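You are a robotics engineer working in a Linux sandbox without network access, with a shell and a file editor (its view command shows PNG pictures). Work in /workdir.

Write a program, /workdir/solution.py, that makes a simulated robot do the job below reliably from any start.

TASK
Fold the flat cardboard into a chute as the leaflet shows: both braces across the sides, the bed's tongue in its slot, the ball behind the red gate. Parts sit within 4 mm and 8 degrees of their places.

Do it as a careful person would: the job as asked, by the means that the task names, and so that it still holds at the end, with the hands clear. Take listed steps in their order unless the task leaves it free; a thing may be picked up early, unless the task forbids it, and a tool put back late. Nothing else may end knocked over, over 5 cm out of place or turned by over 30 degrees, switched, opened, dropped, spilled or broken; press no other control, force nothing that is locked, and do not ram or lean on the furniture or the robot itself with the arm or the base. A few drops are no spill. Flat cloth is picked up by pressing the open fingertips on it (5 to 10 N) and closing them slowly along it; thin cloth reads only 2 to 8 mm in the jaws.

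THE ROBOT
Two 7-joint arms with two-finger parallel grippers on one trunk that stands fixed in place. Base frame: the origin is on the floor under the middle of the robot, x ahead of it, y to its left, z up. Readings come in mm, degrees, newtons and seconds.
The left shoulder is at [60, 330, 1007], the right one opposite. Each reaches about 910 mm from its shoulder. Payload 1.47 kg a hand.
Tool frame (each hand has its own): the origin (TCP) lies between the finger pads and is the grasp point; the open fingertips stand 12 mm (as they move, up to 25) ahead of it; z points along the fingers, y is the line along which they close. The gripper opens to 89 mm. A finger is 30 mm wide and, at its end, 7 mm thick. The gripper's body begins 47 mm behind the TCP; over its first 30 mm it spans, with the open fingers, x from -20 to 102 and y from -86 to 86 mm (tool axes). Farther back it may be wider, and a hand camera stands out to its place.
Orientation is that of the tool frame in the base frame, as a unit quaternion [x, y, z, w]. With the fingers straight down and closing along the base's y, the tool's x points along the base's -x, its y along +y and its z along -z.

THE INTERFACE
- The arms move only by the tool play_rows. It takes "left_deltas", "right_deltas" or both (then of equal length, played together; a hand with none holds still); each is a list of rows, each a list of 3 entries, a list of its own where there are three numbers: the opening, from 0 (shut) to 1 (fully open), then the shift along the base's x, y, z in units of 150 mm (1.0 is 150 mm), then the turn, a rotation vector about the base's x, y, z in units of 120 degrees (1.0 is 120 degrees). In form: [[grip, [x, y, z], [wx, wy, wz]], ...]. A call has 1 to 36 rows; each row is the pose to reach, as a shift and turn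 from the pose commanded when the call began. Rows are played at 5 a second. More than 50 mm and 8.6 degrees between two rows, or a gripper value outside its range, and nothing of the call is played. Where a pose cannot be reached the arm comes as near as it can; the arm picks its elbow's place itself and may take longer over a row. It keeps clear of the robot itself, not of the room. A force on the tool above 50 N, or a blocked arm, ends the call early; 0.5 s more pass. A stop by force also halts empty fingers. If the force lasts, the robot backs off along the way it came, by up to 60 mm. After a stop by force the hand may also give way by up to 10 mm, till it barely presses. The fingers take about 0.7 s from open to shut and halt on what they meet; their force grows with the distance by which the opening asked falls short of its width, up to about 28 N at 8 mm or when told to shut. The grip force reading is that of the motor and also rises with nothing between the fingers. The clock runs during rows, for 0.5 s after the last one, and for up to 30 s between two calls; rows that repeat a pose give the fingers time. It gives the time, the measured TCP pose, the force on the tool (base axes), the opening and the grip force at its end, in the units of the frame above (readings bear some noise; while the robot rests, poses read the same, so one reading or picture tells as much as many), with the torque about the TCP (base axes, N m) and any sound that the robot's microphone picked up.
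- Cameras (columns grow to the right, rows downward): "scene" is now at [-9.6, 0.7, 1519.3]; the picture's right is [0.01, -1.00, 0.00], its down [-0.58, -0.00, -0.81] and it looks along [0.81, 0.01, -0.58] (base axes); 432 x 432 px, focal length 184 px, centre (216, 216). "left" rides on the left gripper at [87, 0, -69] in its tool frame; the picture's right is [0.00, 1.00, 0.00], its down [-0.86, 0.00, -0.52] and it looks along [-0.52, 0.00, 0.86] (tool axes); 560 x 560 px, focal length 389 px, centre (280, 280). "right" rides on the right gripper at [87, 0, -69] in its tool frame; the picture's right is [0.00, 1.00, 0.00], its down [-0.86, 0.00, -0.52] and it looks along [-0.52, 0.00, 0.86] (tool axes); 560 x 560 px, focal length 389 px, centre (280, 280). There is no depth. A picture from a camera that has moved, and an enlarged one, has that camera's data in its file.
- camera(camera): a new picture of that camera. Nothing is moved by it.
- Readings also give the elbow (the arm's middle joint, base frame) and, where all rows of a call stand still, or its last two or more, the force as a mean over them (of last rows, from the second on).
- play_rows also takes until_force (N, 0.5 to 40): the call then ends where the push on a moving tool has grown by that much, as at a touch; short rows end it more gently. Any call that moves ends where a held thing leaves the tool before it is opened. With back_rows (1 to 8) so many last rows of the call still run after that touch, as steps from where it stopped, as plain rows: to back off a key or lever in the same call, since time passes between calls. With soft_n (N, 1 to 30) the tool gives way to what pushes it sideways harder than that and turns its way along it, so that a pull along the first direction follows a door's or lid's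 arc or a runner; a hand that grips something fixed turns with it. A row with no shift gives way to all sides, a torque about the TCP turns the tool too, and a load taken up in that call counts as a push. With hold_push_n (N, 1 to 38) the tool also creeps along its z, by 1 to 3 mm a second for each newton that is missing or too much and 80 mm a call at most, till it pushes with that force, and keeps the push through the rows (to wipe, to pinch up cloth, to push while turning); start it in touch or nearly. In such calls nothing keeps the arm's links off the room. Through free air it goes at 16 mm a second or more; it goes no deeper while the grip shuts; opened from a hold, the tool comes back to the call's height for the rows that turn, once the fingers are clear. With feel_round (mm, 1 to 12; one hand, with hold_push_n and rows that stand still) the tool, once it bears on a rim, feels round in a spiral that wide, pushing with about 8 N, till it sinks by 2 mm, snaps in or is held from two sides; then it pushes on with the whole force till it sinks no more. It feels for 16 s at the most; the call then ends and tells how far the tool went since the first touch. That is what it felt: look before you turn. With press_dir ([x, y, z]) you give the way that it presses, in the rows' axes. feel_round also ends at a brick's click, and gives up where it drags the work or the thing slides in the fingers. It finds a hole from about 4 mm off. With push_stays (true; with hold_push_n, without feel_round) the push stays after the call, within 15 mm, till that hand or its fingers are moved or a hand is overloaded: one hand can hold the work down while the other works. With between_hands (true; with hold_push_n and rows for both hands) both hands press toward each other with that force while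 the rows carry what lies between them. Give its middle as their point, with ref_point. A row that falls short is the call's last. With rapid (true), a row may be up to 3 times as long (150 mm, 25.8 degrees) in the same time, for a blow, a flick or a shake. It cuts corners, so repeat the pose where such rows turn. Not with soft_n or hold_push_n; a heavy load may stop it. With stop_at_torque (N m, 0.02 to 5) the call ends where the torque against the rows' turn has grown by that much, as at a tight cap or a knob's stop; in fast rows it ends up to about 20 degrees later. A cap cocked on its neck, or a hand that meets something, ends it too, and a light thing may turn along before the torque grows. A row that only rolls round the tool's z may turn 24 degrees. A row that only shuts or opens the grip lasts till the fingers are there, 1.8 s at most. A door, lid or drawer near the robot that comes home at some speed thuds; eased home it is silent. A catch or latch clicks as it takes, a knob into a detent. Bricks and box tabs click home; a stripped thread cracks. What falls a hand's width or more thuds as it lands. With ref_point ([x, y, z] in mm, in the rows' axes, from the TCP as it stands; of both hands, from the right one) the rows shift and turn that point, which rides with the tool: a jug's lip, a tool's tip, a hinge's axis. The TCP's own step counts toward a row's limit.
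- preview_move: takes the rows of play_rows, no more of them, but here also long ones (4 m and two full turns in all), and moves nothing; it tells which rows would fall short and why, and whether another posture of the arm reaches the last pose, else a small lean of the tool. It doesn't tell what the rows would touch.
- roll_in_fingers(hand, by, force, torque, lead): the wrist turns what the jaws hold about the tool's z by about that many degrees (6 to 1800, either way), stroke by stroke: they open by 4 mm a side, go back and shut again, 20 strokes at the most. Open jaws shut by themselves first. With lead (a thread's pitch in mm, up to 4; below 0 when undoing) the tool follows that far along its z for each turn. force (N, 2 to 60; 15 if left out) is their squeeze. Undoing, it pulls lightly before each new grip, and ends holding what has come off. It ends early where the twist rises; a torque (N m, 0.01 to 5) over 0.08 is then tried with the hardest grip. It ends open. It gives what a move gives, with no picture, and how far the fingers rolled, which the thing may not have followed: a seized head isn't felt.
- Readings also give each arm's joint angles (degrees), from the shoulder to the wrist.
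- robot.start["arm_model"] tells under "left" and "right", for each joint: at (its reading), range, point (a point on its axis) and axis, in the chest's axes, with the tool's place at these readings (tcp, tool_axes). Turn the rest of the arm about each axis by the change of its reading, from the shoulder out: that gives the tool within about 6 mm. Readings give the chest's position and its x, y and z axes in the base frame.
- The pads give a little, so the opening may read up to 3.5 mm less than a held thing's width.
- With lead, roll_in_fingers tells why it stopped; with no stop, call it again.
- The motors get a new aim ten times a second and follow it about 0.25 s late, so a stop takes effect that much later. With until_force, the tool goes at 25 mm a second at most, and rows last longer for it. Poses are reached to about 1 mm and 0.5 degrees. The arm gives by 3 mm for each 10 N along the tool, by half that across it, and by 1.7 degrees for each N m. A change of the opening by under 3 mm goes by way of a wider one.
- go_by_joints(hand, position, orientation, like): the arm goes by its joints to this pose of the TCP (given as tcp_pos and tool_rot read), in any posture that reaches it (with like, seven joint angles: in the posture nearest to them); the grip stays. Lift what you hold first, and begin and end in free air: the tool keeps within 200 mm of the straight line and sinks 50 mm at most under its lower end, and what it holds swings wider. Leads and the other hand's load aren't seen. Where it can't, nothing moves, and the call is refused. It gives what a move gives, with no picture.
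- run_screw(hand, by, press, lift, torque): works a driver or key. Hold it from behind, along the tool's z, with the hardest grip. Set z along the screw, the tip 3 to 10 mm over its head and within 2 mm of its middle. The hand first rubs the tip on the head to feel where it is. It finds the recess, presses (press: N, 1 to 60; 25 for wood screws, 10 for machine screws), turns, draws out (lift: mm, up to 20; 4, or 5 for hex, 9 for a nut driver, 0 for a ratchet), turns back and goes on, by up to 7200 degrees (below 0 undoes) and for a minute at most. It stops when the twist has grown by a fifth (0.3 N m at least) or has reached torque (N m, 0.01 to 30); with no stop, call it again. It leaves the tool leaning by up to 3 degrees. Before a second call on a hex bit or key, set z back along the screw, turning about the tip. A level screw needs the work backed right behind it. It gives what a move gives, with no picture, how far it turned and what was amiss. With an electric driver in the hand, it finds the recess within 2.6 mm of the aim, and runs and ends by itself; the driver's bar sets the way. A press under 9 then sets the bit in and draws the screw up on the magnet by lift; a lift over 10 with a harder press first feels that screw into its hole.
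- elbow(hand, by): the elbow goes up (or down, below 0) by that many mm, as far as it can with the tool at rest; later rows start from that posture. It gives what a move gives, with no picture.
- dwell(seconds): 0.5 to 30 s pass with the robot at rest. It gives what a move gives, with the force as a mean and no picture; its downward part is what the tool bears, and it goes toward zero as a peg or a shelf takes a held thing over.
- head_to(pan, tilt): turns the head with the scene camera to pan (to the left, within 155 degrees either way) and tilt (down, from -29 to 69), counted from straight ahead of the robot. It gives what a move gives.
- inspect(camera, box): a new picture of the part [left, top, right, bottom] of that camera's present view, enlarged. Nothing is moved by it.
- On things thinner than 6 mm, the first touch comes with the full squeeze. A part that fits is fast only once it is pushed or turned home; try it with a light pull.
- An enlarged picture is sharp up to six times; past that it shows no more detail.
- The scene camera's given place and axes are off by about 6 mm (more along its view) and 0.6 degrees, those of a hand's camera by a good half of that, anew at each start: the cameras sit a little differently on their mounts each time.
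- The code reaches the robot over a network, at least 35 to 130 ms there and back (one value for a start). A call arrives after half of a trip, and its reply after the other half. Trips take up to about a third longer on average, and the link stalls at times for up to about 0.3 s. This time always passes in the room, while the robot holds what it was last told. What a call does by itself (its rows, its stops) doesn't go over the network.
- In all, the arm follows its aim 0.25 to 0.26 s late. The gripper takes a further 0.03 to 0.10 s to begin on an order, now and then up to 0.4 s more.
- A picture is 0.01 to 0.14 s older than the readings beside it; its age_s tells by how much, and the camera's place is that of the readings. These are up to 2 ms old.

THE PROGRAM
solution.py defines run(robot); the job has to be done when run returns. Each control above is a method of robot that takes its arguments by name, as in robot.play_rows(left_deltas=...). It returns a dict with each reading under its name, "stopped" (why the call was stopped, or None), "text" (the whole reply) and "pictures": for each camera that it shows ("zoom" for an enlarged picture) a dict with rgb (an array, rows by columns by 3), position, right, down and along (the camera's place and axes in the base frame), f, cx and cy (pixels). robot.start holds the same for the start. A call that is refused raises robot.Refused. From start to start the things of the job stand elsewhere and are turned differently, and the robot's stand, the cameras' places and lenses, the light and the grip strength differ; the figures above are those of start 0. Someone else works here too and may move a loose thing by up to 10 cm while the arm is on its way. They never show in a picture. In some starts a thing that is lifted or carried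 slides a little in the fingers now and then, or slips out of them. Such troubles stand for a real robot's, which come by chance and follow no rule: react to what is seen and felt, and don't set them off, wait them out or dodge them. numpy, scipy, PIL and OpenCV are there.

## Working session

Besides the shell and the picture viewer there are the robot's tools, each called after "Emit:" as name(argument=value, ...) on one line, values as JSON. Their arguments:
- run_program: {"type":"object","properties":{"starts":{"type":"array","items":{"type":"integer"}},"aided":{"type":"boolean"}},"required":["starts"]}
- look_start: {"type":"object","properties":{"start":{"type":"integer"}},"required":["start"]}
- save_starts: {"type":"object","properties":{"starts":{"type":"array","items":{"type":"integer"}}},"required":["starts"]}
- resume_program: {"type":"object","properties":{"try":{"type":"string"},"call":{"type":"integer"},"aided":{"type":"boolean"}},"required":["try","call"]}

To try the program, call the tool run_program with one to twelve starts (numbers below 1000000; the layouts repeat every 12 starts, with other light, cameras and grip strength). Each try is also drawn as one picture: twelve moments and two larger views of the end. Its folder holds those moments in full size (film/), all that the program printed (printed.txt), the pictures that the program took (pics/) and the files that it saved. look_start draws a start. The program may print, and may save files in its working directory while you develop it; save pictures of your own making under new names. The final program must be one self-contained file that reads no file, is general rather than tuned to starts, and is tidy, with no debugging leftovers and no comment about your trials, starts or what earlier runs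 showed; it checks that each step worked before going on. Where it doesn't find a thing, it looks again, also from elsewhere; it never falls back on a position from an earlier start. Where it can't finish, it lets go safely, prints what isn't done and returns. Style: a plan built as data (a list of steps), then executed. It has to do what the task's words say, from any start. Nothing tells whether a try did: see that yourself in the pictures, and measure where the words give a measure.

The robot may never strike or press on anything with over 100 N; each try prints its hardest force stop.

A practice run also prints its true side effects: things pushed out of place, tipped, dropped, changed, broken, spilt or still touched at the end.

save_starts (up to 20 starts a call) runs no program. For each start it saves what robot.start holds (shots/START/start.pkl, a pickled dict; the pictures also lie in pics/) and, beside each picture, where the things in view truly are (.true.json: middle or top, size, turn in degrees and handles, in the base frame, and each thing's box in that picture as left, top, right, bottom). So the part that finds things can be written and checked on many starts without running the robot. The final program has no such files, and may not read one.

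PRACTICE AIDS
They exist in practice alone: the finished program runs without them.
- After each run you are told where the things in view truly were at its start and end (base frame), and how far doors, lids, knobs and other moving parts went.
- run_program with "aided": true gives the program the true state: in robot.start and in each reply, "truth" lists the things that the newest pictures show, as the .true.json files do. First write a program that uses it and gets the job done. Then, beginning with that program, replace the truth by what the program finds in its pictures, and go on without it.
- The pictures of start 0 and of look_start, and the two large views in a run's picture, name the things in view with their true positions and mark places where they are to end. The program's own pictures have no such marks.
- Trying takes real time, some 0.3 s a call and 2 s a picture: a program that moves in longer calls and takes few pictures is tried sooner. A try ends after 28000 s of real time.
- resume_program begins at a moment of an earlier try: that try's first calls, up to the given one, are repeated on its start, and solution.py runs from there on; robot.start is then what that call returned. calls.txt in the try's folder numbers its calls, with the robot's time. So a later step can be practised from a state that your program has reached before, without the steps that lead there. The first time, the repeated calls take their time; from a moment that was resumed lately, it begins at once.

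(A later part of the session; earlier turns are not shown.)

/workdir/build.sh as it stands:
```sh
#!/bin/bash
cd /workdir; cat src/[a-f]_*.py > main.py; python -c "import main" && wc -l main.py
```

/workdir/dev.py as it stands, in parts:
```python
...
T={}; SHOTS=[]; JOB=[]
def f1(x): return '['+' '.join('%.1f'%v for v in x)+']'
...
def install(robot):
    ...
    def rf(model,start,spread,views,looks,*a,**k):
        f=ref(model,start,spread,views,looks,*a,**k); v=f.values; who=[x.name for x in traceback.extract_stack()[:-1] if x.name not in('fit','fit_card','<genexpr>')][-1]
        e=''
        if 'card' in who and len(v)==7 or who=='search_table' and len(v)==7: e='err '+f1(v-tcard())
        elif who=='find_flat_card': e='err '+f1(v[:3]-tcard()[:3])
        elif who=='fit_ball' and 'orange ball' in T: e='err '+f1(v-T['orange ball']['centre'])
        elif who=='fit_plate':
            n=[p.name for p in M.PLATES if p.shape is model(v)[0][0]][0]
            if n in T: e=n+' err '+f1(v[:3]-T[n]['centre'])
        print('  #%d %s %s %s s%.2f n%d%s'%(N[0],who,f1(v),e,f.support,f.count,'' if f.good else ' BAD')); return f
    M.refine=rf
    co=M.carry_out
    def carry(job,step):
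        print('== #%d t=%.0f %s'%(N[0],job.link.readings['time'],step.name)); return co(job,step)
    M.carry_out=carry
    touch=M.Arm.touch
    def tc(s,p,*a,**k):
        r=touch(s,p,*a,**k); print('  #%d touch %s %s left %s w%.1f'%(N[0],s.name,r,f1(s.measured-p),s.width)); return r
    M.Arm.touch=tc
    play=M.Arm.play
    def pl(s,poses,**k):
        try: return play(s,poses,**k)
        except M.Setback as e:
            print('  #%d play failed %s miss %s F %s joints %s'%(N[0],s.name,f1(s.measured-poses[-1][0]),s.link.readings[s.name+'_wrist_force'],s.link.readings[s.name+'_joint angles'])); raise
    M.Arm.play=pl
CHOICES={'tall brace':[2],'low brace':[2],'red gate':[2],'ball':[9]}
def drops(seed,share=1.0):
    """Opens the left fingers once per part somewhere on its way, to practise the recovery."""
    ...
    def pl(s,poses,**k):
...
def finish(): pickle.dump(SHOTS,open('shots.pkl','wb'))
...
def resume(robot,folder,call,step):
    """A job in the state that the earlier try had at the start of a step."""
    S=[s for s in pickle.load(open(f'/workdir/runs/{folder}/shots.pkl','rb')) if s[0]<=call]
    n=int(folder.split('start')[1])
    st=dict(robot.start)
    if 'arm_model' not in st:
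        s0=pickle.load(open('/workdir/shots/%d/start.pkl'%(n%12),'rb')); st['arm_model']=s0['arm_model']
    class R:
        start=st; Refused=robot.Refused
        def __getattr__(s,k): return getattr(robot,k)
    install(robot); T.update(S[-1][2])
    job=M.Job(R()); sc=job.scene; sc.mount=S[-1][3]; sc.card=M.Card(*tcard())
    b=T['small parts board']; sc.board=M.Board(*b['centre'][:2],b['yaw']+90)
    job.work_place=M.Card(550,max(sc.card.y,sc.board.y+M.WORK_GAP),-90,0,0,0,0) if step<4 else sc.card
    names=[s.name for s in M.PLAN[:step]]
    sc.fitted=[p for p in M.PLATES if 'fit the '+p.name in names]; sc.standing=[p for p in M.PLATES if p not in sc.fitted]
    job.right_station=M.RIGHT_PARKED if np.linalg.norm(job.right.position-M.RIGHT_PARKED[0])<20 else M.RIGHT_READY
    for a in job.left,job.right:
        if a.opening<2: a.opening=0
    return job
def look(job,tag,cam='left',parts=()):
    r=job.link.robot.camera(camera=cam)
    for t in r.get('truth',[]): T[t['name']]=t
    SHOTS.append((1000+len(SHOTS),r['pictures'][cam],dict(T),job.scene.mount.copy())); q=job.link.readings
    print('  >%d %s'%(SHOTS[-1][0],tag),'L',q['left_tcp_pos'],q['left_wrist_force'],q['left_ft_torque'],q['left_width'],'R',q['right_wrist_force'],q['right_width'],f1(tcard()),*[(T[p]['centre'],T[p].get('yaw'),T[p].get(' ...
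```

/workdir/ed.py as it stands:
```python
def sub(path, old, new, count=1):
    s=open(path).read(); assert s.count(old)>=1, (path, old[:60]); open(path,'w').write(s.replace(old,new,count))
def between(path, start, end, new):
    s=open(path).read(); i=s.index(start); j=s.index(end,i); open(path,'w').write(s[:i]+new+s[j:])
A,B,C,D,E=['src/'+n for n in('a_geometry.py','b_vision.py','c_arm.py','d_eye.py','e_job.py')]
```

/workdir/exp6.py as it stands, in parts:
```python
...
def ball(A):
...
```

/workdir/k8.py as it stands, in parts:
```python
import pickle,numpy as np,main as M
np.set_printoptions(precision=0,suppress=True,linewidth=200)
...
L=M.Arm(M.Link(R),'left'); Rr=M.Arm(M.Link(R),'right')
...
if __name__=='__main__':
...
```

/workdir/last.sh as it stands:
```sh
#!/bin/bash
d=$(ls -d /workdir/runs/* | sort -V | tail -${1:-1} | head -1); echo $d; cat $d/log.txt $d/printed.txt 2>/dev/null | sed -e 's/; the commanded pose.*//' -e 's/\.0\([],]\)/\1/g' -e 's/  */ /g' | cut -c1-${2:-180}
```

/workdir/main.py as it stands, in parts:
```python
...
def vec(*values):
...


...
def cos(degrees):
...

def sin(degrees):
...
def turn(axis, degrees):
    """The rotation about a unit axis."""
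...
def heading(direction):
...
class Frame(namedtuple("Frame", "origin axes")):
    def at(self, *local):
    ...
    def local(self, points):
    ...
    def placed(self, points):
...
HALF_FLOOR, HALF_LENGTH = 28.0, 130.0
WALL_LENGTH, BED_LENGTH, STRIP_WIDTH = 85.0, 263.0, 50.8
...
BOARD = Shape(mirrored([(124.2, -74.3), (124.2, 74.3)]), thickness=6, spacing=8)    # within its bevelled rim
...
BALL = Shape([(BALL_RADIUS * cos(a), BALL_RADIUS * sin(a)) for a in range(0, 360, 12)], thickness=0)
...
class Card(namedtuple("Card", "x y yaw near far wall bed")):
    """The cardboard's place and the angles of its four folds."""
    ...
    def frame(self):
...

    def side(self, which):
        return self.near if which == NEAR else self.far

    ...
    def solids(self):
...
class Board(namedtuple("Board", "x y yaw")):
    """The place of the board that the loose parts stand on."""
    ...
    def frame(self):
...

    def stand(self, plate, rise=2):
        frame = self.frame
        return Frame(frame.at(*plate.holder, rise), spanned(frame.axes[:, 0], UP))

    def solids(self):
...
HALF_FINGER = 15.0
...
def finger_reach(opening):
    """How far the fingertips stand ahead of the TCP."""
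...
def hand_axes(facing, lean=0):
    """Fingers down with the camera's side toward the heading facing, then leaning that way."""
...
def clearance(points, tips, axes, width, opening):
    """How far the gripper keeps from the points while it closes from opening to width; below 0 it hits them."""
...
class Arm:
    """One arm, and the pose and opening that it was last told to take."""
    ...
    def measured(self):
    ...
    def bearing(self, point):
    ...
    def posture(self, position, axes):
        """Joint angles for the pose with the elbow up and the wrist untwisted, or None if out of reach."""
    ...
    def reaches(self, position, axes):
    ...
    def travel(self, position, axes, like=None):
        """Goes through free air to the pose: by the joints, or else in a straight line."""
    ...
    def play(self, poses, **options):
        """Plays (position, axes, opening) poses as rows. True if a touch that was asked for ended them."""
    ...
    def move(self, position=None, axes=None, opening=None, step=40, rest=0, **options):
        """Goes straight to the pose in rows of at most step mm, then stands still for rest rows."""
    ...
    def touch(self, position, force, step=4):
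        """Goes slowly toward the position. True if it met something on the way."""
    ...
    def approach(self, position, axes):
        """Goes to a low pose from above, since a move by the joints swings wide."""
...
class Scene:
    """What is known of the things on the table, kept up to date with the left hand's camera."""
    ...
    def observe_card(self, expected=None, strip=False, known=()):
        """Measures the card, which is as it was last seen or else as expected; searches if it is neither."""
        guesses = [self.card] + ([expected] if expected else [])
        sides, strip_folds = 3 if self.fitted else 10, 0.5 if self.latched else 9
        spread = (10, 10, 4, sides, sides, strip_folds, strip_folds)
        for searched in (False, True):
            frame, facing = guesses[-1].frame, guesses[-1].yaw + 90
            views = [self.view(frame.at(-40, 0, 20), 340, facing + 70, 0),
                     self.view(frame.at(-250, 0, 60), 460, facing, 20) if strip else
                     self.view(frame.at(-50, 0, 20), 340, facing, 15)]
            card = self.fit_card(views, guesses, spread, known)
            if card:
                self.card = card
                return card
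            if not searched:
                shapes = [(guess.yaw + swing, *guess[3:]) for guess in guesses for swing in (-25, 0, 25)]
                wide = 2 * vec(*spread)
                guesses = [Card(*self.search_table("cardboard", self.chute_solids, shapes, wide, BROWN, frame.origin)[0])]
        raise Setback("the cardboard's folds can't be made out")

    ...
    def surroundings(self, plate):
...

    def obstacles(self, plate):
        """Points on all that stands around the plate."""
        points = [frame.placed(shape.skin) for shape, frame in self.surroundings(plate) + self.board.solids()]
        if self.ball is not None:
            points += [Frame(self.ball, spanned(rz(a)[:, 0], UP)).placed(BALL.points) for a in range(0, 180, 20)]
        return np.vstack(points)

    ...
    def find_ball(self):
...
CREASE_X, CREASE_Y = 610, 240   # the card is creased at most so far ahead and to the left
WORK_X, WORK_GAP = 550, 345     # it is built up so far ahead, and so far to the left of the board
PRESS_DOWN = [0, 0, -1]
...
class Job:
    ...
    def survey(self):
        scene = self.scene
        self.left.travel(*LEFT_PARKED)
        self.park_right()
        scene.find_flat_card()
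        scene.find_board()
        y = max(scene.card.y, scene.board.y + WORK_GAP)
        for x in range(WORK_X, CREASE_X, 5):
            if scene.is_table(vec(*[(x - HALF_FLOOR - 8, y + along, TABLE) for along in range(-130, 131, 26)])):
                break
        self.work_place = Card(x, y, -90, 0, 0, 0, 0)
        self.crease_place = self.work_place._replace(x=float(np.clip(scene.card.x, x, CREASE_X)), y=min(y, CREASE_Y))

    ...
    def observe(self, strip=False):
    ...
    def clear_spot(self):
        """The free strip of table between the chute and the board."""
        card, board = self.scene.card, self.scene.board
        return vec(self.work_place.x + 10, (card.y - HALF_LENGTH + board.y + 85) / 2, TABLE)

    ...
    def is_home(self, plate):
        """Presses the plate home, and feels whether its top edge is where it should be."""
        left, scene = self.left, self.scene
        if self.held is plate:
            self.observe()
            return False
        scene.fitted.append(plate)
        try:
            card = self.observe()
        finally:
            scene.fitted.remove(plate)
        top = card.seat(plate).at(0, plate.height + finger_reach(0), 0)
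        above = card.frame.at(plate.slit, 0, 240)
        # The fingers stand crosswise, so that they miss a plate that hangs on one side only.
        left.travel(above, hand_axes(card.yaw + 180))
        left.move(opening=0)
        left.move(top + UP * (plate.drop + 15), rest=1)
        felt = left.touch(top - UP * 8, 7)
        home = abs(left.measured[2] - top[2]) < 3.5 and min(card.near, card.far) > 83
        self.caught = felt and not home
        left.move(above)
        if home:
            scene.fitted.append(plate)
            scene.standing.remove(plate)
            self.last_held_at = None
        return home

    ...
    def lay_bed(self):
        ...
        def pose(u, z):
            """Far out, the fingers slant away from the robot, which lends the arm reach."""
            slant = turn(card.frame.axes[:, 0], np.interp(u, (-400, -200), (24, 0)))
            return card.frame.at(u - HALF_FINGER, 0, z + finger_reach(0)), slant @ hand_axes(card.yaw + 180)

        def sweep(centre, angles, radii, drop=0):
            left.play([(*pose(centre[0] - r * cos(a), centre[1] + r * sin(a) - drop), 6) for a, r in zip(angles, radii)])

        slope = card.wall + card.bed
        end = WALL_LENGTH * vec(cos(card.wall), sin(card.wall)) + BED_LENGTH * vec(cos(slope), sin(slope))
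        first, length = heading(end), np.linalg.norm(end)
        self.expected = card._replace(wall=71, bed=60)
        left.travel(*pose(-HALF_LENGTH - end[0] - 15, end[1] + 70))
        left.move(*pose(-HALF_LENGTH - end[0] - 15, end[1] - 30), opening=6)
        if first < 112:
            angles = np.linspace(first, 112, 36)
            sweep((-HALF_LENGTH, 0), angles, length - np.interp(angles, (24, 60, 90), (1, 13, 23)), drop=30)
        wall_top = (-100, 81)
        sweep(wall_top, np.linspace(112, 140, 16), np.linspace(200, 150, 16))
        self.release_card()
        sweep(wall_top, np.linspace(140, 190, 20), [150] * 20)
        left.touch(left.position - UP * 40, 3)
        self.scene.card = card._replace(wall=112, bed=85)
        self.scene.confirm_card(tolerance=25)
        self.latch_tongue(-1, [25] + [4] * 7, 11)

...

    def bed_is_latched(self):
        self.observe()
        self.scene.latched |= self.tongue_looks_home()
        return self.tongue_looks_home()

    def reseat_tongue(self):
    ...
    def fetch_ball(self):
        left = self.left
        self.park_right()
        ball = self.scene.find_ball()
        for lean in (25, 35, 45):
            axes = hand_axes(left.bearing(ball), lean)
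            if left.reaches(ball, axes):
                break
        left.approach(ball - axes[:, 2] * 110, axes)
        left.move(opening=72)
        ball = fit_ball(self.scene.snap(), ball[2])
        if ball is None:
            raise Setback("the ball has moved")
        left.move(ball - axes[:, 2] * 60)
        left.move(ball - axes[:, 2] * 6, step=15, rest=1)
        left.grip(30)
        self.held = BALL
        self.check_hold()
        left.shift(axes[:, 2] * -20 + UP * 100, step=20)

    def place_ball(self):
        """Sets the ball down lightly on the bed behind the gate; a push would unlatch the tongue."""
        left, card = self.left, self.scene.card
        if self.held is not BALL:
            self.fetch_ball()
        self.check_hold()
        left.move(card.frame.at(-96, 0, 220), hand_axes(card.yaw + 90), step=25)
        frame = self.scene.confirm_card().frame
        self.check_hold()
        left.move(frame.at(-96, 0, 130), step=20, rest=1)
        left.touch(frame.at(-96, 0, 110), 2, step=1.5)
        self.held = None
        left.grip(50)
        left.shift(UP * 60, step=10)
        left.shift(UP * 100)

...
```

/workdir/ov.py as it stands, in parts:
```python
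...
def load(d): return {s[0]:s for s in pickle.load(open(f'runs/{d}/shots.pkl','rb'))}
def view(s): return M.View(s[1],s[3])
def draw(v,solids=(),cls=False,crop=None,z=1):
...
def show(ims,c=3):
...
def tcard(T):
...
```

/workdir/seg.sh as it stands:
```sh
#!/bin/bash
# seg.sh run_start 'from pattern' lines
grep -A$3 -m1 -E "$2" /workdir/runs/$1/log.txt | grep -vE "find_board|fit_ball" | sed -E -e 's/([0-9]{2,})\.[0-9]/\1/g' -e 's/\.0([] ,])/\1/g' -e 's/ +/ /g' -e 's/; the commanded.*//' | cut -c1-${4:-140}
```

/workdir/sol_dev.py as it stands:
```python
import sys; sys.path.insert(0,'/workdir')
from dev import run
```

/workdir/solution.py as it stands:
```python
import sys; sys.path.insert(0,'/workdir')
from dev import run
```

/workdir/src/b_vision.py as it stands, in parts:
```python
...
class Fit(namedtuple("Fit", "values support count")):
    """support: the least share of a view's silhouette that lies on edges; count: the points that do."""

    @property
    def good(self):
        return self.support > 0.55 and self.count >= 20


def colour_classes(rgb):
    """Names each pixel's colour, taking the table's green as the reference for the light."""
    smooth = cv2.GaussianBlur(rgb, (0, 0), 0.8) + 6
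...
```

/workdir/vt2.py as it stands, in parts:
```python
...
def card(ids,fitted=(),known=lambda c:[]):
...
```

```bash
cd /workdir && ./seg.sh 068_start12 '== .*fold the bed' 14 170; sed -n '452,458p' runs/068_start12/calls.txt | cut -c1-170; echo; ./seg.sh 068_start13 'DEV DROP red' 12 130; grep -h "touch left True" runs/06[4578]*/log.txt | awk '{print $7,$8,$9}' | grep -oE "[0-9.-]+\] w0.[01]" | awk -F']' '$1>4 && $1<14{printf "%s ",$1}' | tr ' ' '\n' | awk '{printf "%.0f\n",$1*2}' | sort -n | uniq -c | awk '{printf "%.1f:%d ",$2/2,$1}'
```

```text
== #442 t=863 fold the bed over and latch its tongue
 #446 touch right True left [0.4 0.2 10] w0.2
 #453 observe_card [565 322 -89 90 87 28 -8.9] err [2.4 0 -0.1 -0.1 0.6 5.9 -7.6] s0.99 n673
 STOP #457 stopped in row 9 (left hand): the force on the tool passed its limit at 54 N (the readings are from after the 
 #457 play failed left miss [6.9 39 88] F [0.7, 2.4, 2.4] joints [-10, 4.6, 7.8, 101, -1.8, 71, 90]
fold the bed over and latch its tongue: stopped in row 9 (left hand): the force on the tool passed its limit at 54 N (the readings are from after the stop)
Moved #464 [9 -23 -3 0 0]
 #467 observe_card [572 297 -91 79 98 69 41] err [1.7 1.3 0.1 -11 11 -4.1 -4.6] s0.30 n225 BAD
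 #467 observe_card [572 297 -92 78 91 -8.5 -39] err [1.8 1 -0 -12 5 -82 -86] s0.11 n238 BAD
Moved #470 [-23 -95 13 0 0]
 #470 search_table [549 199 -78 91 86 25 16] err [1.9 -1.2 0.4 0.1 0.2 2.3 -7.7] s1.00 n302
 #470 search_table [549 199 -78 91 86 25 16] err [1.9 -1.2 0.4 0.1 0.2 2.2 -7.7] s1.00 n303
 #470 search_table [549 199 -78 91 86 21 24] err [1.9 -1.2 0.4 0.1 0.2 -1.8 0.4] s1.00 n303
 #470 search_table [543 231 -78 90 85 36 12] err [-4.4 30 0.5 -0.7 -0.9 13 -11] s0.59 n139
 #476 observe_card [549 200 -78 91 86 24 7.8] err [1.7 -0.3 0.5 0.5 0.1 1.3 -16] s0.97 n569
452 880.1 s dwell
453 880.1 s camera
454 883.3 s go_by_joints
455 884.6 s play_rows
456 892.4 s play_rows
457 894.6 s play_rows
458 896.1 s play_rows

DEV DROP red gate 2 [573 267 932]
fit the red gate: dev drop
 #440 observe_card [570 212 -90 89 88 90 108] err [1.5 1.7 -0.3 0.4 -0 -0.3 0.2] s0.95 n652
 #444 touch left True left [1.2 0.8 11] w0.0
== #445 t=842 set the ball behind the gate
Moved #460 [0 0 0 -9 -12]
 #460 confirm_card [570 212 -90 90 87 90 109] err [1.4 1.7 0 0.8 -0.4 0.2 0.7] s0.91 n224
 #462 touch left True left [-0.1 0.6 2.9] w42
 #471 observe_card [570 211 -90 89 88 90 108] err [1.3 0.9 -0.2 0.5 -0.1 -0.1 0.3] s0.95 n656
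4.0:1 5.0:1 5.5:1 6.0:1 7.0:3 7.5:42 10.0:1 11.0:1 11.5:1 12.5:3 13.0:4 13.5:10 
```

```bash
cd /workdir && grep -h -A3 "== .*fold the bed" runs/06[78]*/log.txt | grep observe_card | awk '$NF!="BAD"' | sed -E 's/.*observe_card//' | cut -c1-100; ls runs/068_start12/film; python - <<'EOF'
from ov import *
S=load('068_start12'); ims=[]
for k in (450,453,464):
    if k in S: ims.append(draw(view(S[k]),M.Card(565,322,-89,90,87,28,-8.9).solids() if k<460 else ())); print(k,tcard(S[k][2]))
show(ims)
EOF
```

```text
 [564.5 320.3 -90.7 88.6 89.8 23.7 4.4] err [0.5 -0.7 -0.7 0.4 0.4 -3.3 5.4] s0.96 n667
 [565.9 262.9 -91.4 89.1 88.9 28.2 -5.2] err [-0.1 0.9 -0.4 0.3 0.1 2.5 -4.1] s0.95 n670
 [548.9 211.6 -96.3 87.4 90.7 26.7 -3.9] err [-0.1 -0.4 -0.3 0.6 -0.1 1.5 -2.1] s0.95 n662
 [571.2 265.8 -87.9 89.4 88.5 26.4 -3.9] err [0.2 -2.2 0.1 0.2 0.1 1.3 -2.9] s0.99 n701
 [565.4 322.0 -89.1 90.6 87.5 28.7 -8.9] err [2.4 0.0 -0.1 -0.1 0.6 5.9 -7.6] s0.99 n673
 [570.7 216.0 -90.4 89.7 88.5 30.3 -6.7] err [1.7 1.0 0.6 0.2 0.4 3.3 -5.2] s1.00 n687
 [561.9 261.9 -89.8 90.9 87.0 27.4 -4.8] err [-0.1 0.9 0.2 0.2 0.1 1.8 -3.3] s1.00 n666
 [572.0 261.5 -97.3 89.2 88.8 24.2 3.0] err [-2.0 -0.5 -0.3 -0.1 0.5 -2.9 4.1] s0.94 n661
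 [560.3 254.5 -91.6 88.7 90.0 22.9 5.9] err [-0.7 -2.5 -0.6 0.5 0.6 -4.9 7.3] s0.97 n693
 [559.6 151.4 -91.4 88.5 89.5 24.8 1.2] err [-1.4 -1.6 -0.4 0.3 0.1 -1.7 2.9] s0.98 n680
00_0s.png
01_38s.png
02_78s.png
03_123s.png
04_185s.png
05_273s.png
06_384s.png
07_556s.png
08_762s.png
09_895s.png
10_1048s.png
11_1174s.png
450 Card(x=563.0, y=322.0, yaw=-89.0, near=90.7, far=86.9, wall=22.8, bed=-1.3)
453 Card(x=563.0, y=322.0, yaw=-89.0, near=90.7, far=86.9, wall=22.8, bed=-1.3)
464 Card(x=572.0, y=299.0, yaw=-92.0, near=91.0, far=86.6, wall=70.9, bed=45.7)
```

View /workdir/m.png

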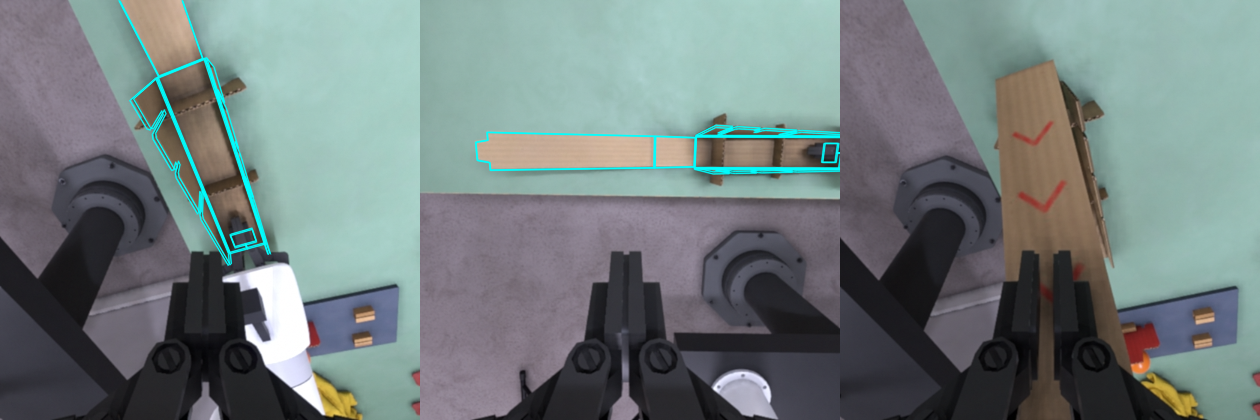

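```bash
cd /workdir && cat > x5.py <<'EOF'
from dev import *
from main import *
def run(robot):
    job=resume(robot,'068_start12',453,8); L=left=job.left; card=Card(565.4,322.0,-89.1,90.6,87.5,28.7,-8.9); job.scene.card=card
    def pose(u,z):
        slant=turn(card.frame.axes[:,0],np.interp(u,(-400,-200),(SL,0)))
        return card.frame.at(u-HALF_FINGER,0,z+finger_reach(0)),slant@hand_axes(card.yaw+180)
    SL=24
    try:
        slope=card.wall+card.bed; end=WALL_LENGTH*vec(cos(card.wall),sin(card.wall))+BED_LENGTH*vec(cos(slope),sin(slope)); first,length=heading(end),np.linalg.norm(end)
        left.travel(*pose(-HALF_LENGTH-end[0]-15,end[1]+70)); left.move(*pose(-HALF_LENGTH-end[0]-15,end[1]-30),opening=6)
        A=np.linspace(first,112,36); R=length-np.interp(A,(24,60,90),(1,13,23))
        P=[(*pose(-130-r*cos(a),r*sin(a)-30),6) for a,r in zip(A,R)]
        for k in range(0,36,4):
            left.play(P[k:k+4]); look(job,'a%.0f'%A[k+3],'right' if k%8 else 'left')
    finally: finish()
EOF
echo "import sys; sys.path.insert(0,'/workdir')
from x5 import run" > solution.py
```

```text
(no output)
```

Emit:
resume_program(try="068_start12", call=453, aided=true)

```text
start 12: the program ran to its end; ended at 887 s after 20 calls; force stops 0; side effects: fr card is still touched; fr card far is still touched; picture: runs/069_start12/film.png
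truly, at the start (base frame, mm): fold-up chute middle [684.0, 202.0, 741.0], turned -98.0 degrees; tall brace middle [709.0, -68.0, 785.0], turned -2.0 degrees; low brace middle [717.0, 2.0, 767.0], turned -2.0 degrees; red gate middle [587.0, 7.0, 784.0], turned -2.0 degrees; orange ball middle [589.0, -63.0, 771.0], turned -92.0 degrees; small parts board middle [651.0, -31.0, 751.0], turned -92.0 degrees; fold-up chute near side middle [619.0, 235.0, 741.0], turned to 0.0 degrees (shut 90.0, open 0.0); yellow towel middle [625.0, -311.0, 768.0]; fold-up chute far side middle [757.0, 217.0, 741.0], turned to 0.0 degrees (shut 90.0, open 0.0)
truly, at the end (base frame, mm): fold-up chute middle [533.0, 373.0, 742.0], turned -83.0 degrees; tall brace middle [646.0, 452.0, 741.0], turned -1.0 degrees; low brace middle [626.0, 359.0, 741.0], turned -56.0 degrees; orange ball middle [589.0, -64.0, 771.0], turned -92.0 degrees; fold-up chute far side middle [580.0, 403.0, 777.0], turned to 57.1 degrees (shut 90.0, open 0.0); fold-up chute near side middle [488.0, 392.0, 782.0], turned to 70.1 degrees (shut 90.0, open 0.0); small parts board middle [651.0, -31.0, 751.0], turned -92.0 degrees; fold-up chute back wall middle [513.0, 542.0, 758.0], turned to 20.5 degrees (shut 90.0, open 0.0); chute leaflet middle [958.0, 264.0, 873.0], turned -103.0 degrees; fold-up chute long bed middle [494.0, 701.0, 815.0], turned to -1.5 degrees (shut 109.0, open 0.0)
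truly, parts that move: fold-up chute near side turns from 90 (shut) to 0 (open) degrees: 0 at the start, 0 to 128 on the way, 70.1 at the end; fold-up chute far side turns from 90 (shut) to 0 (open) degrees: 0 at the start, 0 to 122.4 on the way, 57.1 at the end; fold-up chute back wall turns from 90 (shut) to 0 (open) degrees: -0 at the start, -0 to 72.8 on the way, 20.5 at the end; fold-up chute long bed turns from 109 (shut) to 0 (open) degrees: 0 at the start, -2.4 to 2.9 on the way, -1.5 at the end
```

```bash
cd /workdir && ./last.sh 1 200
```

```text
/workdir/runs/069_start12
 >1000 a30 L [558.1, 765.5, 903.9] [-0.5, 0.2, -0.4] [-0.02, -0.03, 0.03] 7.2 R [-3.6, -1.9, 25.4] 0.0 [533.0 373.0 -83.0 70.1 57.1 20.5 -1.5]
 >1001 a40 L [558.2, 727.8, 954.8] [-0.9, 0.1, 0] [-0.04, -0.05, 0.02] 7.2 R [-2.9, -1.9, 26.3] 0.0 [533.0 373.0 -83.0 70.1 57.1 20.5 -1.5]
 >1002 a50 L [558.6, 682.4, 995] [0.7, 0, 0.6] [0, 0, -0.01] 7.2 R [-3.5, -2.6, 26.9] 0.0 [533.0 373.0 -83.0 70.1 57.1 20.5 -1.5]
 >1003 a61 L [558.4, 631.7, 1027.1] [0, 0.3, -0.4] [0, -0.02, 0.02] 7.2 R [-2.5, -1.7, 27.2] 0.0 [533.0 373.0 -83.0 70.1 57.1 20.5 -1.5]
 >1004 a71 L [560, 575.5, 1048] [0.1, -0.2, -0.1] [-0.01, 0, -0.02] 7.2 R [-2.4, -1, 28] 0.0 [533.0 373.0 -83.0 70.1 57.1 20.5 -1.5]
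 >1005 a81 L [563.3, 517.8, 1057.6] [-0.2, -0.6, -0.1] [0.01, -0.01, 0.02] 7.2 R [-1.3, -1.7, 27.5] 0.0 [533.0 373.0 -83.0 70.1 57.1 20.5 -1.5]
 >1006 a91 L [562.7, 460.6, 1059.8] [0, -0.7, 0.2] [0.02, 0.07, -0.01] 7.2 R [-1, -0.3, 27.8] 0.0 [533.0 373.0 -83.0 70.1 57.1 20.5 -1.5]
 >1007 a102 L [565, 401.2, 1051] [-0.3, 0.4, -0.2] [0.02, 0.01, 0.01] 7.2 R [-1.3, -1.7, 25.7] 0.0 [533.0 373.0 -83.0 70.1 57.1 20.5 -1.5]
 >1008 a112 L [564, 347.3, 1033.8] [-0.3, -0.2, 0.2] [0.01, -0.01, 0.04] 7.2 R [-1.2, -0.7, 26.5] 0.0 [533.0 373.0 -83.0 70.1 57.1 20.5 -1.5]
```

```bash
cd /workdir && grep -n "" runs/066_start36/calls.txt | sed -n '205,250p' | awk '{printf "%s %s %s | ",$1,$2,$4}' | sed -E 's/[0-9]+://g'
```

```text
205 386.9 dwell | 206 387.0 camera | 207 389.4 go_by_joints | 208 390.4 play_rows | 209 391.7 play_rows | 210 397.2 play_rows | 211 398.8 play_rows | 212 400.5 go_by_joints | 213 403.4 play_rows | 214 404.7 play_rows | 215 406.2 play_rows | 216 407.8 play_rows | 217 409.9 go_by_joints | 218 410.9 dwell | 219 411.0 camera | 220 414.5 go_by_joints | 221 415.6 dwell | 222 415.6 camera | 223 418.6 go_by_joints | 224 419.9 play_rows | 225 427.7 play_rows | 226 431.5 play_rows | 227 433.0 play_rows | 228 434.6 dwell | 229 436.1 play_rows | 230 441.4 play_rows | 231 442.8 play_rows | 232 443.9 dwell | 233 443.9 camera | 234 445.9 play_rows | 235 447.4 play_rows | 236 449.9 play_rows | 237 452.8 play_rows | 238 455.3 play_rows | 239 456.3 play_rows | 240 457.2 play_rows | 241 458.8 play_rows | 242 460.5 play_rows | 243 461.9 play_rows | 244 463.0 play_rows | 245 464.6 play_rows | 246 465.9 play_rows | 247 468.1 go_by_joints | 248 469.4 go_by_joints | 249 470.5 dwell | 250 470.6 camera | 
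```

```bash
cd /workdir && cat > x5.py <<'EOF'
from dev import *
from main import *
import pickle
def run(robot):
    st=dict(robot.start); st['arm_model']=pickle.load(open('/workdir/shots/0/start.pkl','rb'))['arm_model']
    class R:
        start=st; Refused=robot.Refused
        def __getattr__(s,k): return getattr(robot,k)
    install(robot); job=M.Job(R()); left=job.left; left.opening=0
    look(job,'start'); card=Card(*tcard()); job.scene.card=card
    def pose(u,z):
        slant=turn(card.frame.axes[:,0],np.interp(u,(-400,-200),(SL,0)))
        return card.frame.at(u-HALF_FINGER,0,z+finger_reach(0)),slant@hand_axes(card.yaw+180)
    SL=24
    try:
        slope=card.wall+card.bed; end=WALL_LENGTH*vec(cos(card.wall),sin(card.wall))+BED_LENGTH*vec(cos(slope),sin(slope)); first,length=heading(end),np.linalg.norm(end)
        left.travel(*pose(-HALF_LENGTH-end[0]-15,end[1]+70)); left.move(*pose(-HALF_LENGTH-end[0]-15,end[1]-30),opening=6)
        A=np.linspace(first,112,36); R=length-np.interp(A,(24,60,90),(1,13,23))
        P=[(*pose(-130-r*cos(a),r*sin(a)-30),6) for a,r in zip(A,R)]
        for k in range(0,36,3):
            left.play(P[k:k+3]); r=robot.camera(camera='scene')
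            for t in r['truth']: T[t['name']]=t
            c=Card(*tcard()); s=c.wall+c.bed; e=c.frame.at(-130-85*cos(c.wall)-263*cos(s),0,1.5+85*sin(c.wall)+263*sin(s)); q=job.link.readings
            print('a%.0f'%A[k+2],f1(c),'end in hand',f1(left.pose.local(e)-(0,0,24.4)),'F',q['left_wrist_force'])
    finally: finish()
EOF
```

```text
(no output)
```

Emit:
resume_program(try="066_start36", call=222, aided=true)

```text
start 36: the program ran to its end; ended at 437 s after 27 calls; force stops 0; side effects: fr card is still touched; fr card bed is still touched; picture: runs/070_start36/film.png
truly, at the start (base frame, mm): fold-up chute middle [684.0, 202.0, 741.0], turned -98.0 degrees; tall brace middle [709.0, -68.0, 785.0], turned -2.0 degrees; low brace middle [717.0, 2.0, 767.0], turned -2.0 degrees; red gate middle [587.0, 7.0, 784.0], turned -2.0 degrees; orange ball middle [589.0, -63.0, 771.0], turned -92.0 degrees; yellow towel middle [625.0, -311.0, 768.0]; fold-up chute near side middle [618.0, 235.0, 741.0], turned to 0.0 degrees (shut 90.0, open 0.0); small parts board middle [651.0, -31.0, 751.0], turned -92.0 degrees
truly, at the end (base frame, mm): fold-up chute middle [566.0, 321.0, 741.0], turned -90.0 degrees; tall brace middle [566.0, 421.0, 776.0], turned 0.0 degrees; low brace middle [566.0, 312.0, 758.0], turned 0.0 degrees; fold-up chute long bed middle [566.0, 365.0, 936.0], turned to 7.3 degrees (shut 109.0, open 0.0); fold-up chute far side middle [595.0, 345.0, 783.0], turned to 88.5 degrees (shut 90.0, open 0.0); fold-up chute near side middle [537.0, 346.0, 783.0], turned to 89.1 degrees (shut 90.0, open 0.0); fold-up chute back wall middle [566.0, 437.0, 782.0], turned to 109.6 degrees (shut 90.0, open 0.0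); small parts board middle [651.0, -31.0, 751.0], turned -92.0 degrees; chute leaflet middle [958.0, 264.0, 873.0], turned -103.0 degrees
truly, parts that move: fold-up chute near side turns from 90 (shut) to 0 (open) degrees: 0 at the start, 0 to 125.3 on the way, 89.1 at the end; fold-up chute back wall turns from 90 (shut) to 0 (open) degrees: -0 at the start, -0 to 109.6 on the way, 109.6 at the end; fold-up chute far side turns from 90 (shut) to 0 (open) degrees: 0 at the start, 0 to 120.2 on the way, 88.5 at the end; fold-up chute long bed turns from 109 (shut) to 0 (open) degrees: 0 at the start, -2.1 to 8 on the way, 7.3 at the end
```

```bash
cd /workdir && ./last.sh 1 200
```

```text
/workdir/runs/070_start36
 >1000 start L [501.3, 564.2, 1174.7] [1, 0.1, -0.5] [-0.02, 0, -0.01] 0.0 R [-5.5, -4.7, 26.3] 0.0 [564.0 320.0 -90.0 89.1 88.5 24.3 -1.5]
a28 [565.0 320.0 -90.0 89.1 88.5 29.8 -2] end in hand [-13.0 4.4 -31.7] F [0.4, 3.2, 2.3]
a36 [565.0 320.0 -90.0 89.1 88.5 36.5 0.2] end in hand [-13.8 6.6 -36.7] F [0.1, 2.6, 2]
a43 [565.0 320.0 -90.0 89.1 88.5 39.9 6.2] end in hand [-14.5 7.0 -39.8] F [-0.2, 2.3, 2.8]
a51 [565.0 320.0 -90.0 89.1 88.5 49.6 3.8] end in hand [-15.4 6.8 -43.2] F [0.6, 0.2, -0.6]
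a59 [565.0 320.0 -90.0 89.1 88.5 56.6 4.3] end in hand [-14.6 5.6 -44.9] F [-0.7, 0.3, -0.1]
a66 [565.0 321.0 -90.0 89.1 88.5 63.2 5.6] end in hand [-14.3 4.1 -47.4] F [-0.1, 0, 0.2]
a74 [565.0 321.0 -90.0 89.1 88.5 69.9 6.7] end in hand [-15.3 2.1 -49.7] F [0.1, 0.3, 0.6]
a82 [565.0 321.0 -90.0 89.1 88.5 76.7 7.7] end in hand [-17.0 1.0 -51.7] F [0, -0.4, -0.6]
a89 [565.0 321.0 -90.0 89.1 88.5 83.9 8] end in hand [-18.5 1.0 -53.7] F [0.5, 1, 0.4]
a97 [565.0 321.0 -90.0 89.1 88.5 92.6 7.8] end in hand [-27.0 1.0 -52.4] F [-0.2, 0.7, 0.1]
a104 [565.0 321.0 -90.0 89.1 88.5 101.3 7.5] end in hand [-34.7 1.0 -49] F [-0.5, 0.2, 0.2]
a112 [566.0 321.0 -90.0 89.1 88.5 109.6 7.3] end in hand [-39.8 2.0 -44.8] F [0.1, 0, -0.4]
```

```bash
cd /workdir && grep -v BAD runs/068_start30/log.txt | grep -A14 "lay_out left \[671" | grep -vE "find_board|fit_ball" | sed -E 's/ +/ /g' | cut -c1-130; grep -B1 -A1 "lay_out left \[558" runs/068_start30/log.txt | cut -c1-130; sed -n '/^2[6-9][0-9] /p' runs/068_start30/calls.txt | head -0; grep -B3 -A3 "REFUSED" runs/068_start33/log.txt | tail -7 | cut -c1-140; grep -n "Moved" runs/068_start13/log.txt; grep find_board runs/068_start13/log.txt | cut -c1-60
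```

```text
Do lay_out left [671.9 327.9 741.5] up [0.1 1. 0. ] nz 1.00 w67
 #268 touch left True left [0.7 0.3 7.3] w79.4
fit the tall brace: the left hand's pinch missed
 #278 observe_card [558.4 252.0 -92.1 64.6 70.4 26.5 -1.7] err [-0.6 -2.0 -0.1 1.1 0.1 -0.3 -0.2] s1.00 n517
 #282 touch left False left [0.1 -0.4 0.3] w0.0
 #298 fit_plate [695.7 306.1 742.9 1.1 0.6 -7.4 0.0] tall brace err [0.7 -1.9 1.9] s1.00 n309
 #298 fit_plate [695.7 306.1 742.9 1.3 0.1 37.6 7.0] tall brace err [0.7 -1.9 1.9] s1.00 n309
 #298 fit_plate [695.7 306.1 742.9 0.9 1.0 -52.4 1.0] tall brace err [0.7 -1.9 1.9] s1.00 n309
 #298 fit_plate [695.7 306.1 742.9 1.3 -0.4 82.6 6.0] tall brace err [0.7 -1.9 1.9] s1.00 n309
Do lay_out left [691.4 272.9 741.5] up [0.1 1. 0. ] nz 1.00 w67
 #302 touch left True left [0.1 -0.4 4.6] w79.5
 #309 touch left True left [-0.1 0.2 9.7] w66.9
  #327 fit_plate [558.5 52.2 743.4 -88.9 0.5 -0.1 8.0] tall brace err [0.5 -1.8 2.4] s1.00 n347
Do lay_out left [558.2 18.7 741.5] up [0. 1. 0.] nz 1.00 w67
  #331 touch left True left [0.6 -0.9 4.5] w79.7
  #614 observe_card [560.2 150.5 -91.7 89.0 88.9 92.2 111.4] err [-0.8 -1.5 -0.7 0.3 0.1 0.1 4.6] s1.00 n625
  #614 observe_card [560.2 150.5 -91.7 89.0 88.9 92.2 109.1] err [-0.8 -1.5 -0.7 0.3 0.1 0.1 2.3] s1.00 n626
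== #614 t=1194 fit the red gate
  REFUSED go_by_joints was refused: it found no way there; nothing moved
  #617 find_board [639.8 -197.2 8.8]  s1.00 n94
  #617 fit_plate [570.6 -173.0 782.9 -1.3 -0.1 -0.1 0.0] red gate err [-0.4 -2.0 -1.1] s0.99 n69
  #622 fit_plate [570.6 -172.3 783.5 1.3 0.4 -0.3 0.0] red gate err [-0.4 -1.3 -0.5] s0.96 n119
131:Moved #460 [0.0 0.0 0.0 -9.0 -12.0]
  #21 find_board [639.1 -134.4 1.6]  s1.00 n81
  #133 find_board [639.5 -134.2 1.7]  s1.00 n81
  #174 find_board [639.0 -134.4 1.6]  s1.00 n98
  #214 find_board [638.8 -134.5 1.7]  s1.00 n89
  #243 find_board [639.3 -134.4 1.7]  s1.00 n98
  #310 find_board [639.4 -134.5 1.6]  s1.00 n98
  #340 find_board [639.2 -133.1 2.0]  s1.00 n100
  #418 find_board [639.2 -133.2 2.0]  s1.00 n100
  #448 find_board [639.1 -132.7 1.9]  s1.00 n100
```

```bash
cd /workdir && python - <<'EOF'
from ed import *
sub(A,'''    def side(self, which):''','''    @property
    def strip_end(self):
        """How far the strip's end lies behind the floor, and how high."""
        slope = self.wall + self.bed
        return WALL_LENGTH * vec(cos(self.wall), sin(self.wall)) + BED_LENGTH * vec(cos(slope), sin(slope))

    def side(self, which):''')
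sub(A,'''    def stand(self, plate, rise=2):''','''    @property
    def left_edge(self):
        return self.frame.placed(BOARD.corners)[:, 1].max()

    def stand(self, plate, rise=2):''')
sub(E,"WORK_X, WORK_GAP = 550, 345     # it is built up so far ahead, and so far to the left of the board","WORK_X, WORK_GAP = 550, 138     # it is built up so far ahead, and with this gap to the board on its right")
sub(E,"y = max(scene.card.y, scene.board.y + WORK_GAP)","y = max(scene.card.y, scene.board.left_edge + WORK_GAP + HALF_LENGTH)")
sub(E,"(card.y - HALF_LENGTH + board.y + 85) / 2","(card.y - HALF_LENGTH + board.left_edge) / 2")
between(E,"        slope = card.wall + card.bed\n","        wall_top =",'''        end = card.strip_end
        first, length = heading(end), np.linalg.norm(end)
        self.expected = card._replace(wall=71, bed=60)
        left.travel(*pose(-HALF_LENGTH - end[0] - 15, end[1] + 70))
        left.move(*pose(-HALF_LENGTH - end[0] - 15, end[1] - 25), opening=6)
        if first < 112:
            # Till the strip is past upright, its end stays on the fingers' smooth flanks, below their knuckles.
            angles = np.linspace(first, 112, 36)
            sweep((-HALF_LENGTH, 0), angles, length - np.interp(angles, (24, 60, 95, 112), (1, 3, 5, 25)), drop=25)
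''')
sub(E,'''    def bed_is_latched(self):
        self.observe()
''','''    def bed_is_latched(self):
        if self.expected:
            self.observe()    # from high up, in case the strip has sprung back
        self.observe()
''')
sub(D,'''            views = [self.view(frame.at(-40, 0, 20), 340, facing + 70, 0),
                     self.view(frame.at(-250, 0, 60), 460, facing, 20) if strip else
                     self.view(frame.at(-50, 0, 20), 340, facing, 15)]''','''            raised = 180 if max(guess.strip_end[1] for guess in guesses) > 200 else 0
            views = [self.view(frame.at(-40, 0, 20), 340 + raised, facing + 70, 0),
                     self.view(frame.at(-250, 0, 60), 460 + raised / 3, facing, 20) if strip else
                     self.view(frame.at(-50, 0, 20), 340 + raised, facing, 15)]''')
sub(E,"home = abs(left.measured[2] - top[2]) < 3.5 and","home = -3 < left.measured[2] - top[2] < 1.3 and")
sub(D,'''    def obstacles(self, plate):
        """Points on all that stands around the plate."""
        points = [frame.placed(shape.skin) for shape, frame in self.surroundings(plate) + self.board.solids()]
        if self.ball is not None:''','''    def obstacles(self, part):
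        """Points on all that stands around a plate or the ball."""
        points = [frame.placed(shape.skin) for shape, frame in self.surroundings(part) + self.board.solids()]
        if self.ball is not None and part is not BALL:''')
between(E,"        ball = self.scene.find_ball()\n","        left.approach(ball",'''        ball, obstacles = self.scene.find_ball(), self.scene.obstacles(BALL)
        ways = [hand_axes(left.bearing(ball) + swing, lean) for swing in (0, 30, -30, 60, -60, 90) for lean in (25, 35, 45, 0)]
        ways.sort(key=lambda way: -min(clearance(obstacles, ball + way[:, 2] * 18, way, 40, 72), 3))
        axes = next((way for way in ways if all(left.reaches(ball - way[:, 2] * back, way) for back in (110, 0))), ways[0])
''')
sub(E,"left.move(ball - axes[:, 2] * 6, step=15, rest=1)","left.move(ball - axes[:, 2] * 9, step=15, rest=1)")
sub(E,"        left.move(frame.at(-96, 0, 130), step=20, rest=1)\n        left.touch(frame.at(-96, 0, 110), 2, step=1.5)","        left.move(frame.at(-96, 0, 133), step=20, rest=1)\n        left.touch(frame.at(-96, 0, 113), 2, step=1.5)")
sub('dev.py','max(sc.card.y,sc.board.y+M.WORK_GAP)','max(sc.card.y,sc.board.left_edge+M.WORK_GAP+130)')
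sub('dev.py',"        print('  #%d %s %s %s s%.2f n%d%s'%(N[0],who,f1(v),e,f.support,f.count,'' if f.good else ' BAD')); return f","        f.__class__; TXT[id(f)]='  #%d %s %s %s s%.2f n%d%s'%(N[0],who,f1(v),e,f.support,f.count,'' if f.good else ' BAD'); KEEP.append(f)\n        if not DEPTH: print(TXT[id(f)])\n        return f")
sub('dev.py',"    M.refine=rf\n","    M.refine=rf; TXT={}; KEEP=[]; DEPTH=[]; fi=M.fit\n    def ft(*a,**k):\n        DEPTH.append(1); f=fi(*a,**k); DEPTH.pop(); print(TXT[id(f)]); return f\n    M.fit=ft\n")
sub('dev.py',"not in('fit','fit_card','<genexpr>')","not in('fit','ft','fit_card','<genexpr>','<listcomp>')")
sub('dev.py',"    play=M.Arm.play\n    def pl(s,poses,**k):\n        try: return play(s,poses,**k)","    play=M.Arm.play\n    def pl(s,poses,**k):\n        try:\n            r=play(s,poses,**k)\n            if len(poses)==36 and s.opening==6:\n                for t in s.link.robot.camera(camera='scene').get('truth',[]): T[t['name']]=t\n                print('  sweep',f1(tcard()))\n            return r")
EOF
./build.sh; cat > k13.py <<'EOF'
from k8 import *
sc=M.Scene(None,None); sc.fitted=list(M.PLATES); sc.standing=[]
for i,b in enumerate(B):
    sc.board=M.Board(*b); sc.card=M.Card(560,sc.board.left_edge+268,-90,90,90,90,109); ball=M.vec(492,-241,761) if i==1 else sc.board.frame.at(-60,-35,21); ob=sc.obstacles(M.BALL)
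    W=[(s,l,M.hand_axes(L.bearing(ball)+s,l)) for s in (0,30,-30,60,-60,90) for l in (25,35,45,0)]
    W=[(min(M.clearance(ob,ball+w[:,2]*18,w,40,72),3),s,l,w) for s,l,w in W]; W.sort(key=lambda w:-w[0])
    print(i,round(sc.card.y),next((w[:3] for w in W if all(L.reaches(ball-w[3][:,2]*k,w[3]) for k in (110,0))),None),[L.posture(*(lambda ax:(sc.card.frame.at(-40,0,20)-ax@(M.CAMERA_PLACE+520*(M.CAMERA_AHEAD-.2*M.CAMERA_DOWN)),ax))(M.hand_axes(f,l))) is not None for f,l in((70,0),(0,15))])
EOF
python k13.py
```

```text
1687 main.py
0 316 (3, 0, 0) [True, True]
1 208 (3, -30, 25) [True, True]
2 219 (np.float64(2.16191291718569), -60, 25) [True, True]
3 240 (np.float64(2.1925107035475797), 60, 25) [True, True]
4 316 (3, 0, 0) [True, True]
5 254 (np.float64(1.9906829836237705), 30, 25) [True, True]
6 270 (3, 0, 0) [True, True]
7 209 (np.float64(2.030210057417035), 60, 25) [True, True]
8 270 (3, 0, 0) [True, True]
9 166 (np.float64(2.4187901478612357), -30, 25) [True, True]
10 308 (3, 0, 0) [True, True]
11 271 (3, 0, 0) [True, True]
```

```bash
cd /workdir && sed -i 's/ball + way\[:, 2\] \* 18/ball + way[:, 2] * 14/' src/e_job.py && sed -i 's/w\[:,2\]\*18/w[:,2]*14/' k13.py && ./build.sh && python k13.py | cut -c1-40 | tr '\n' ' '; cp sol_dev.py solution.py; sed -i "s/^CHOICES=.*/CHOICES={'tall brace':[0,1,1,2,3],'low brace':[0,1,1,2,3],'red gate':[0,1,1,2,3]}/" dev.py
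```

```text
1687 main.py
0 316 (3, 0, 25) [True, True] 1 208 (3, -30, 25) [True, True] 2 219 (3, 0, 25) [True, True] 3 240 (3, 0, 25) [True, True] 4 316 (3, 0, 25) [True, True] 5 254 (3, 0, 25) [True, True] 6 270 (3, 0, 25) [True, True] 7 209 (3, 0, 25) [True, True] 8 270 (3, 0, 25) [True, True] 9 166 (3, 0, 25) [True, True] 10 308 (3, 0, 25) [True, True] 11 271 (3, 0, 25) [True, True] 
```

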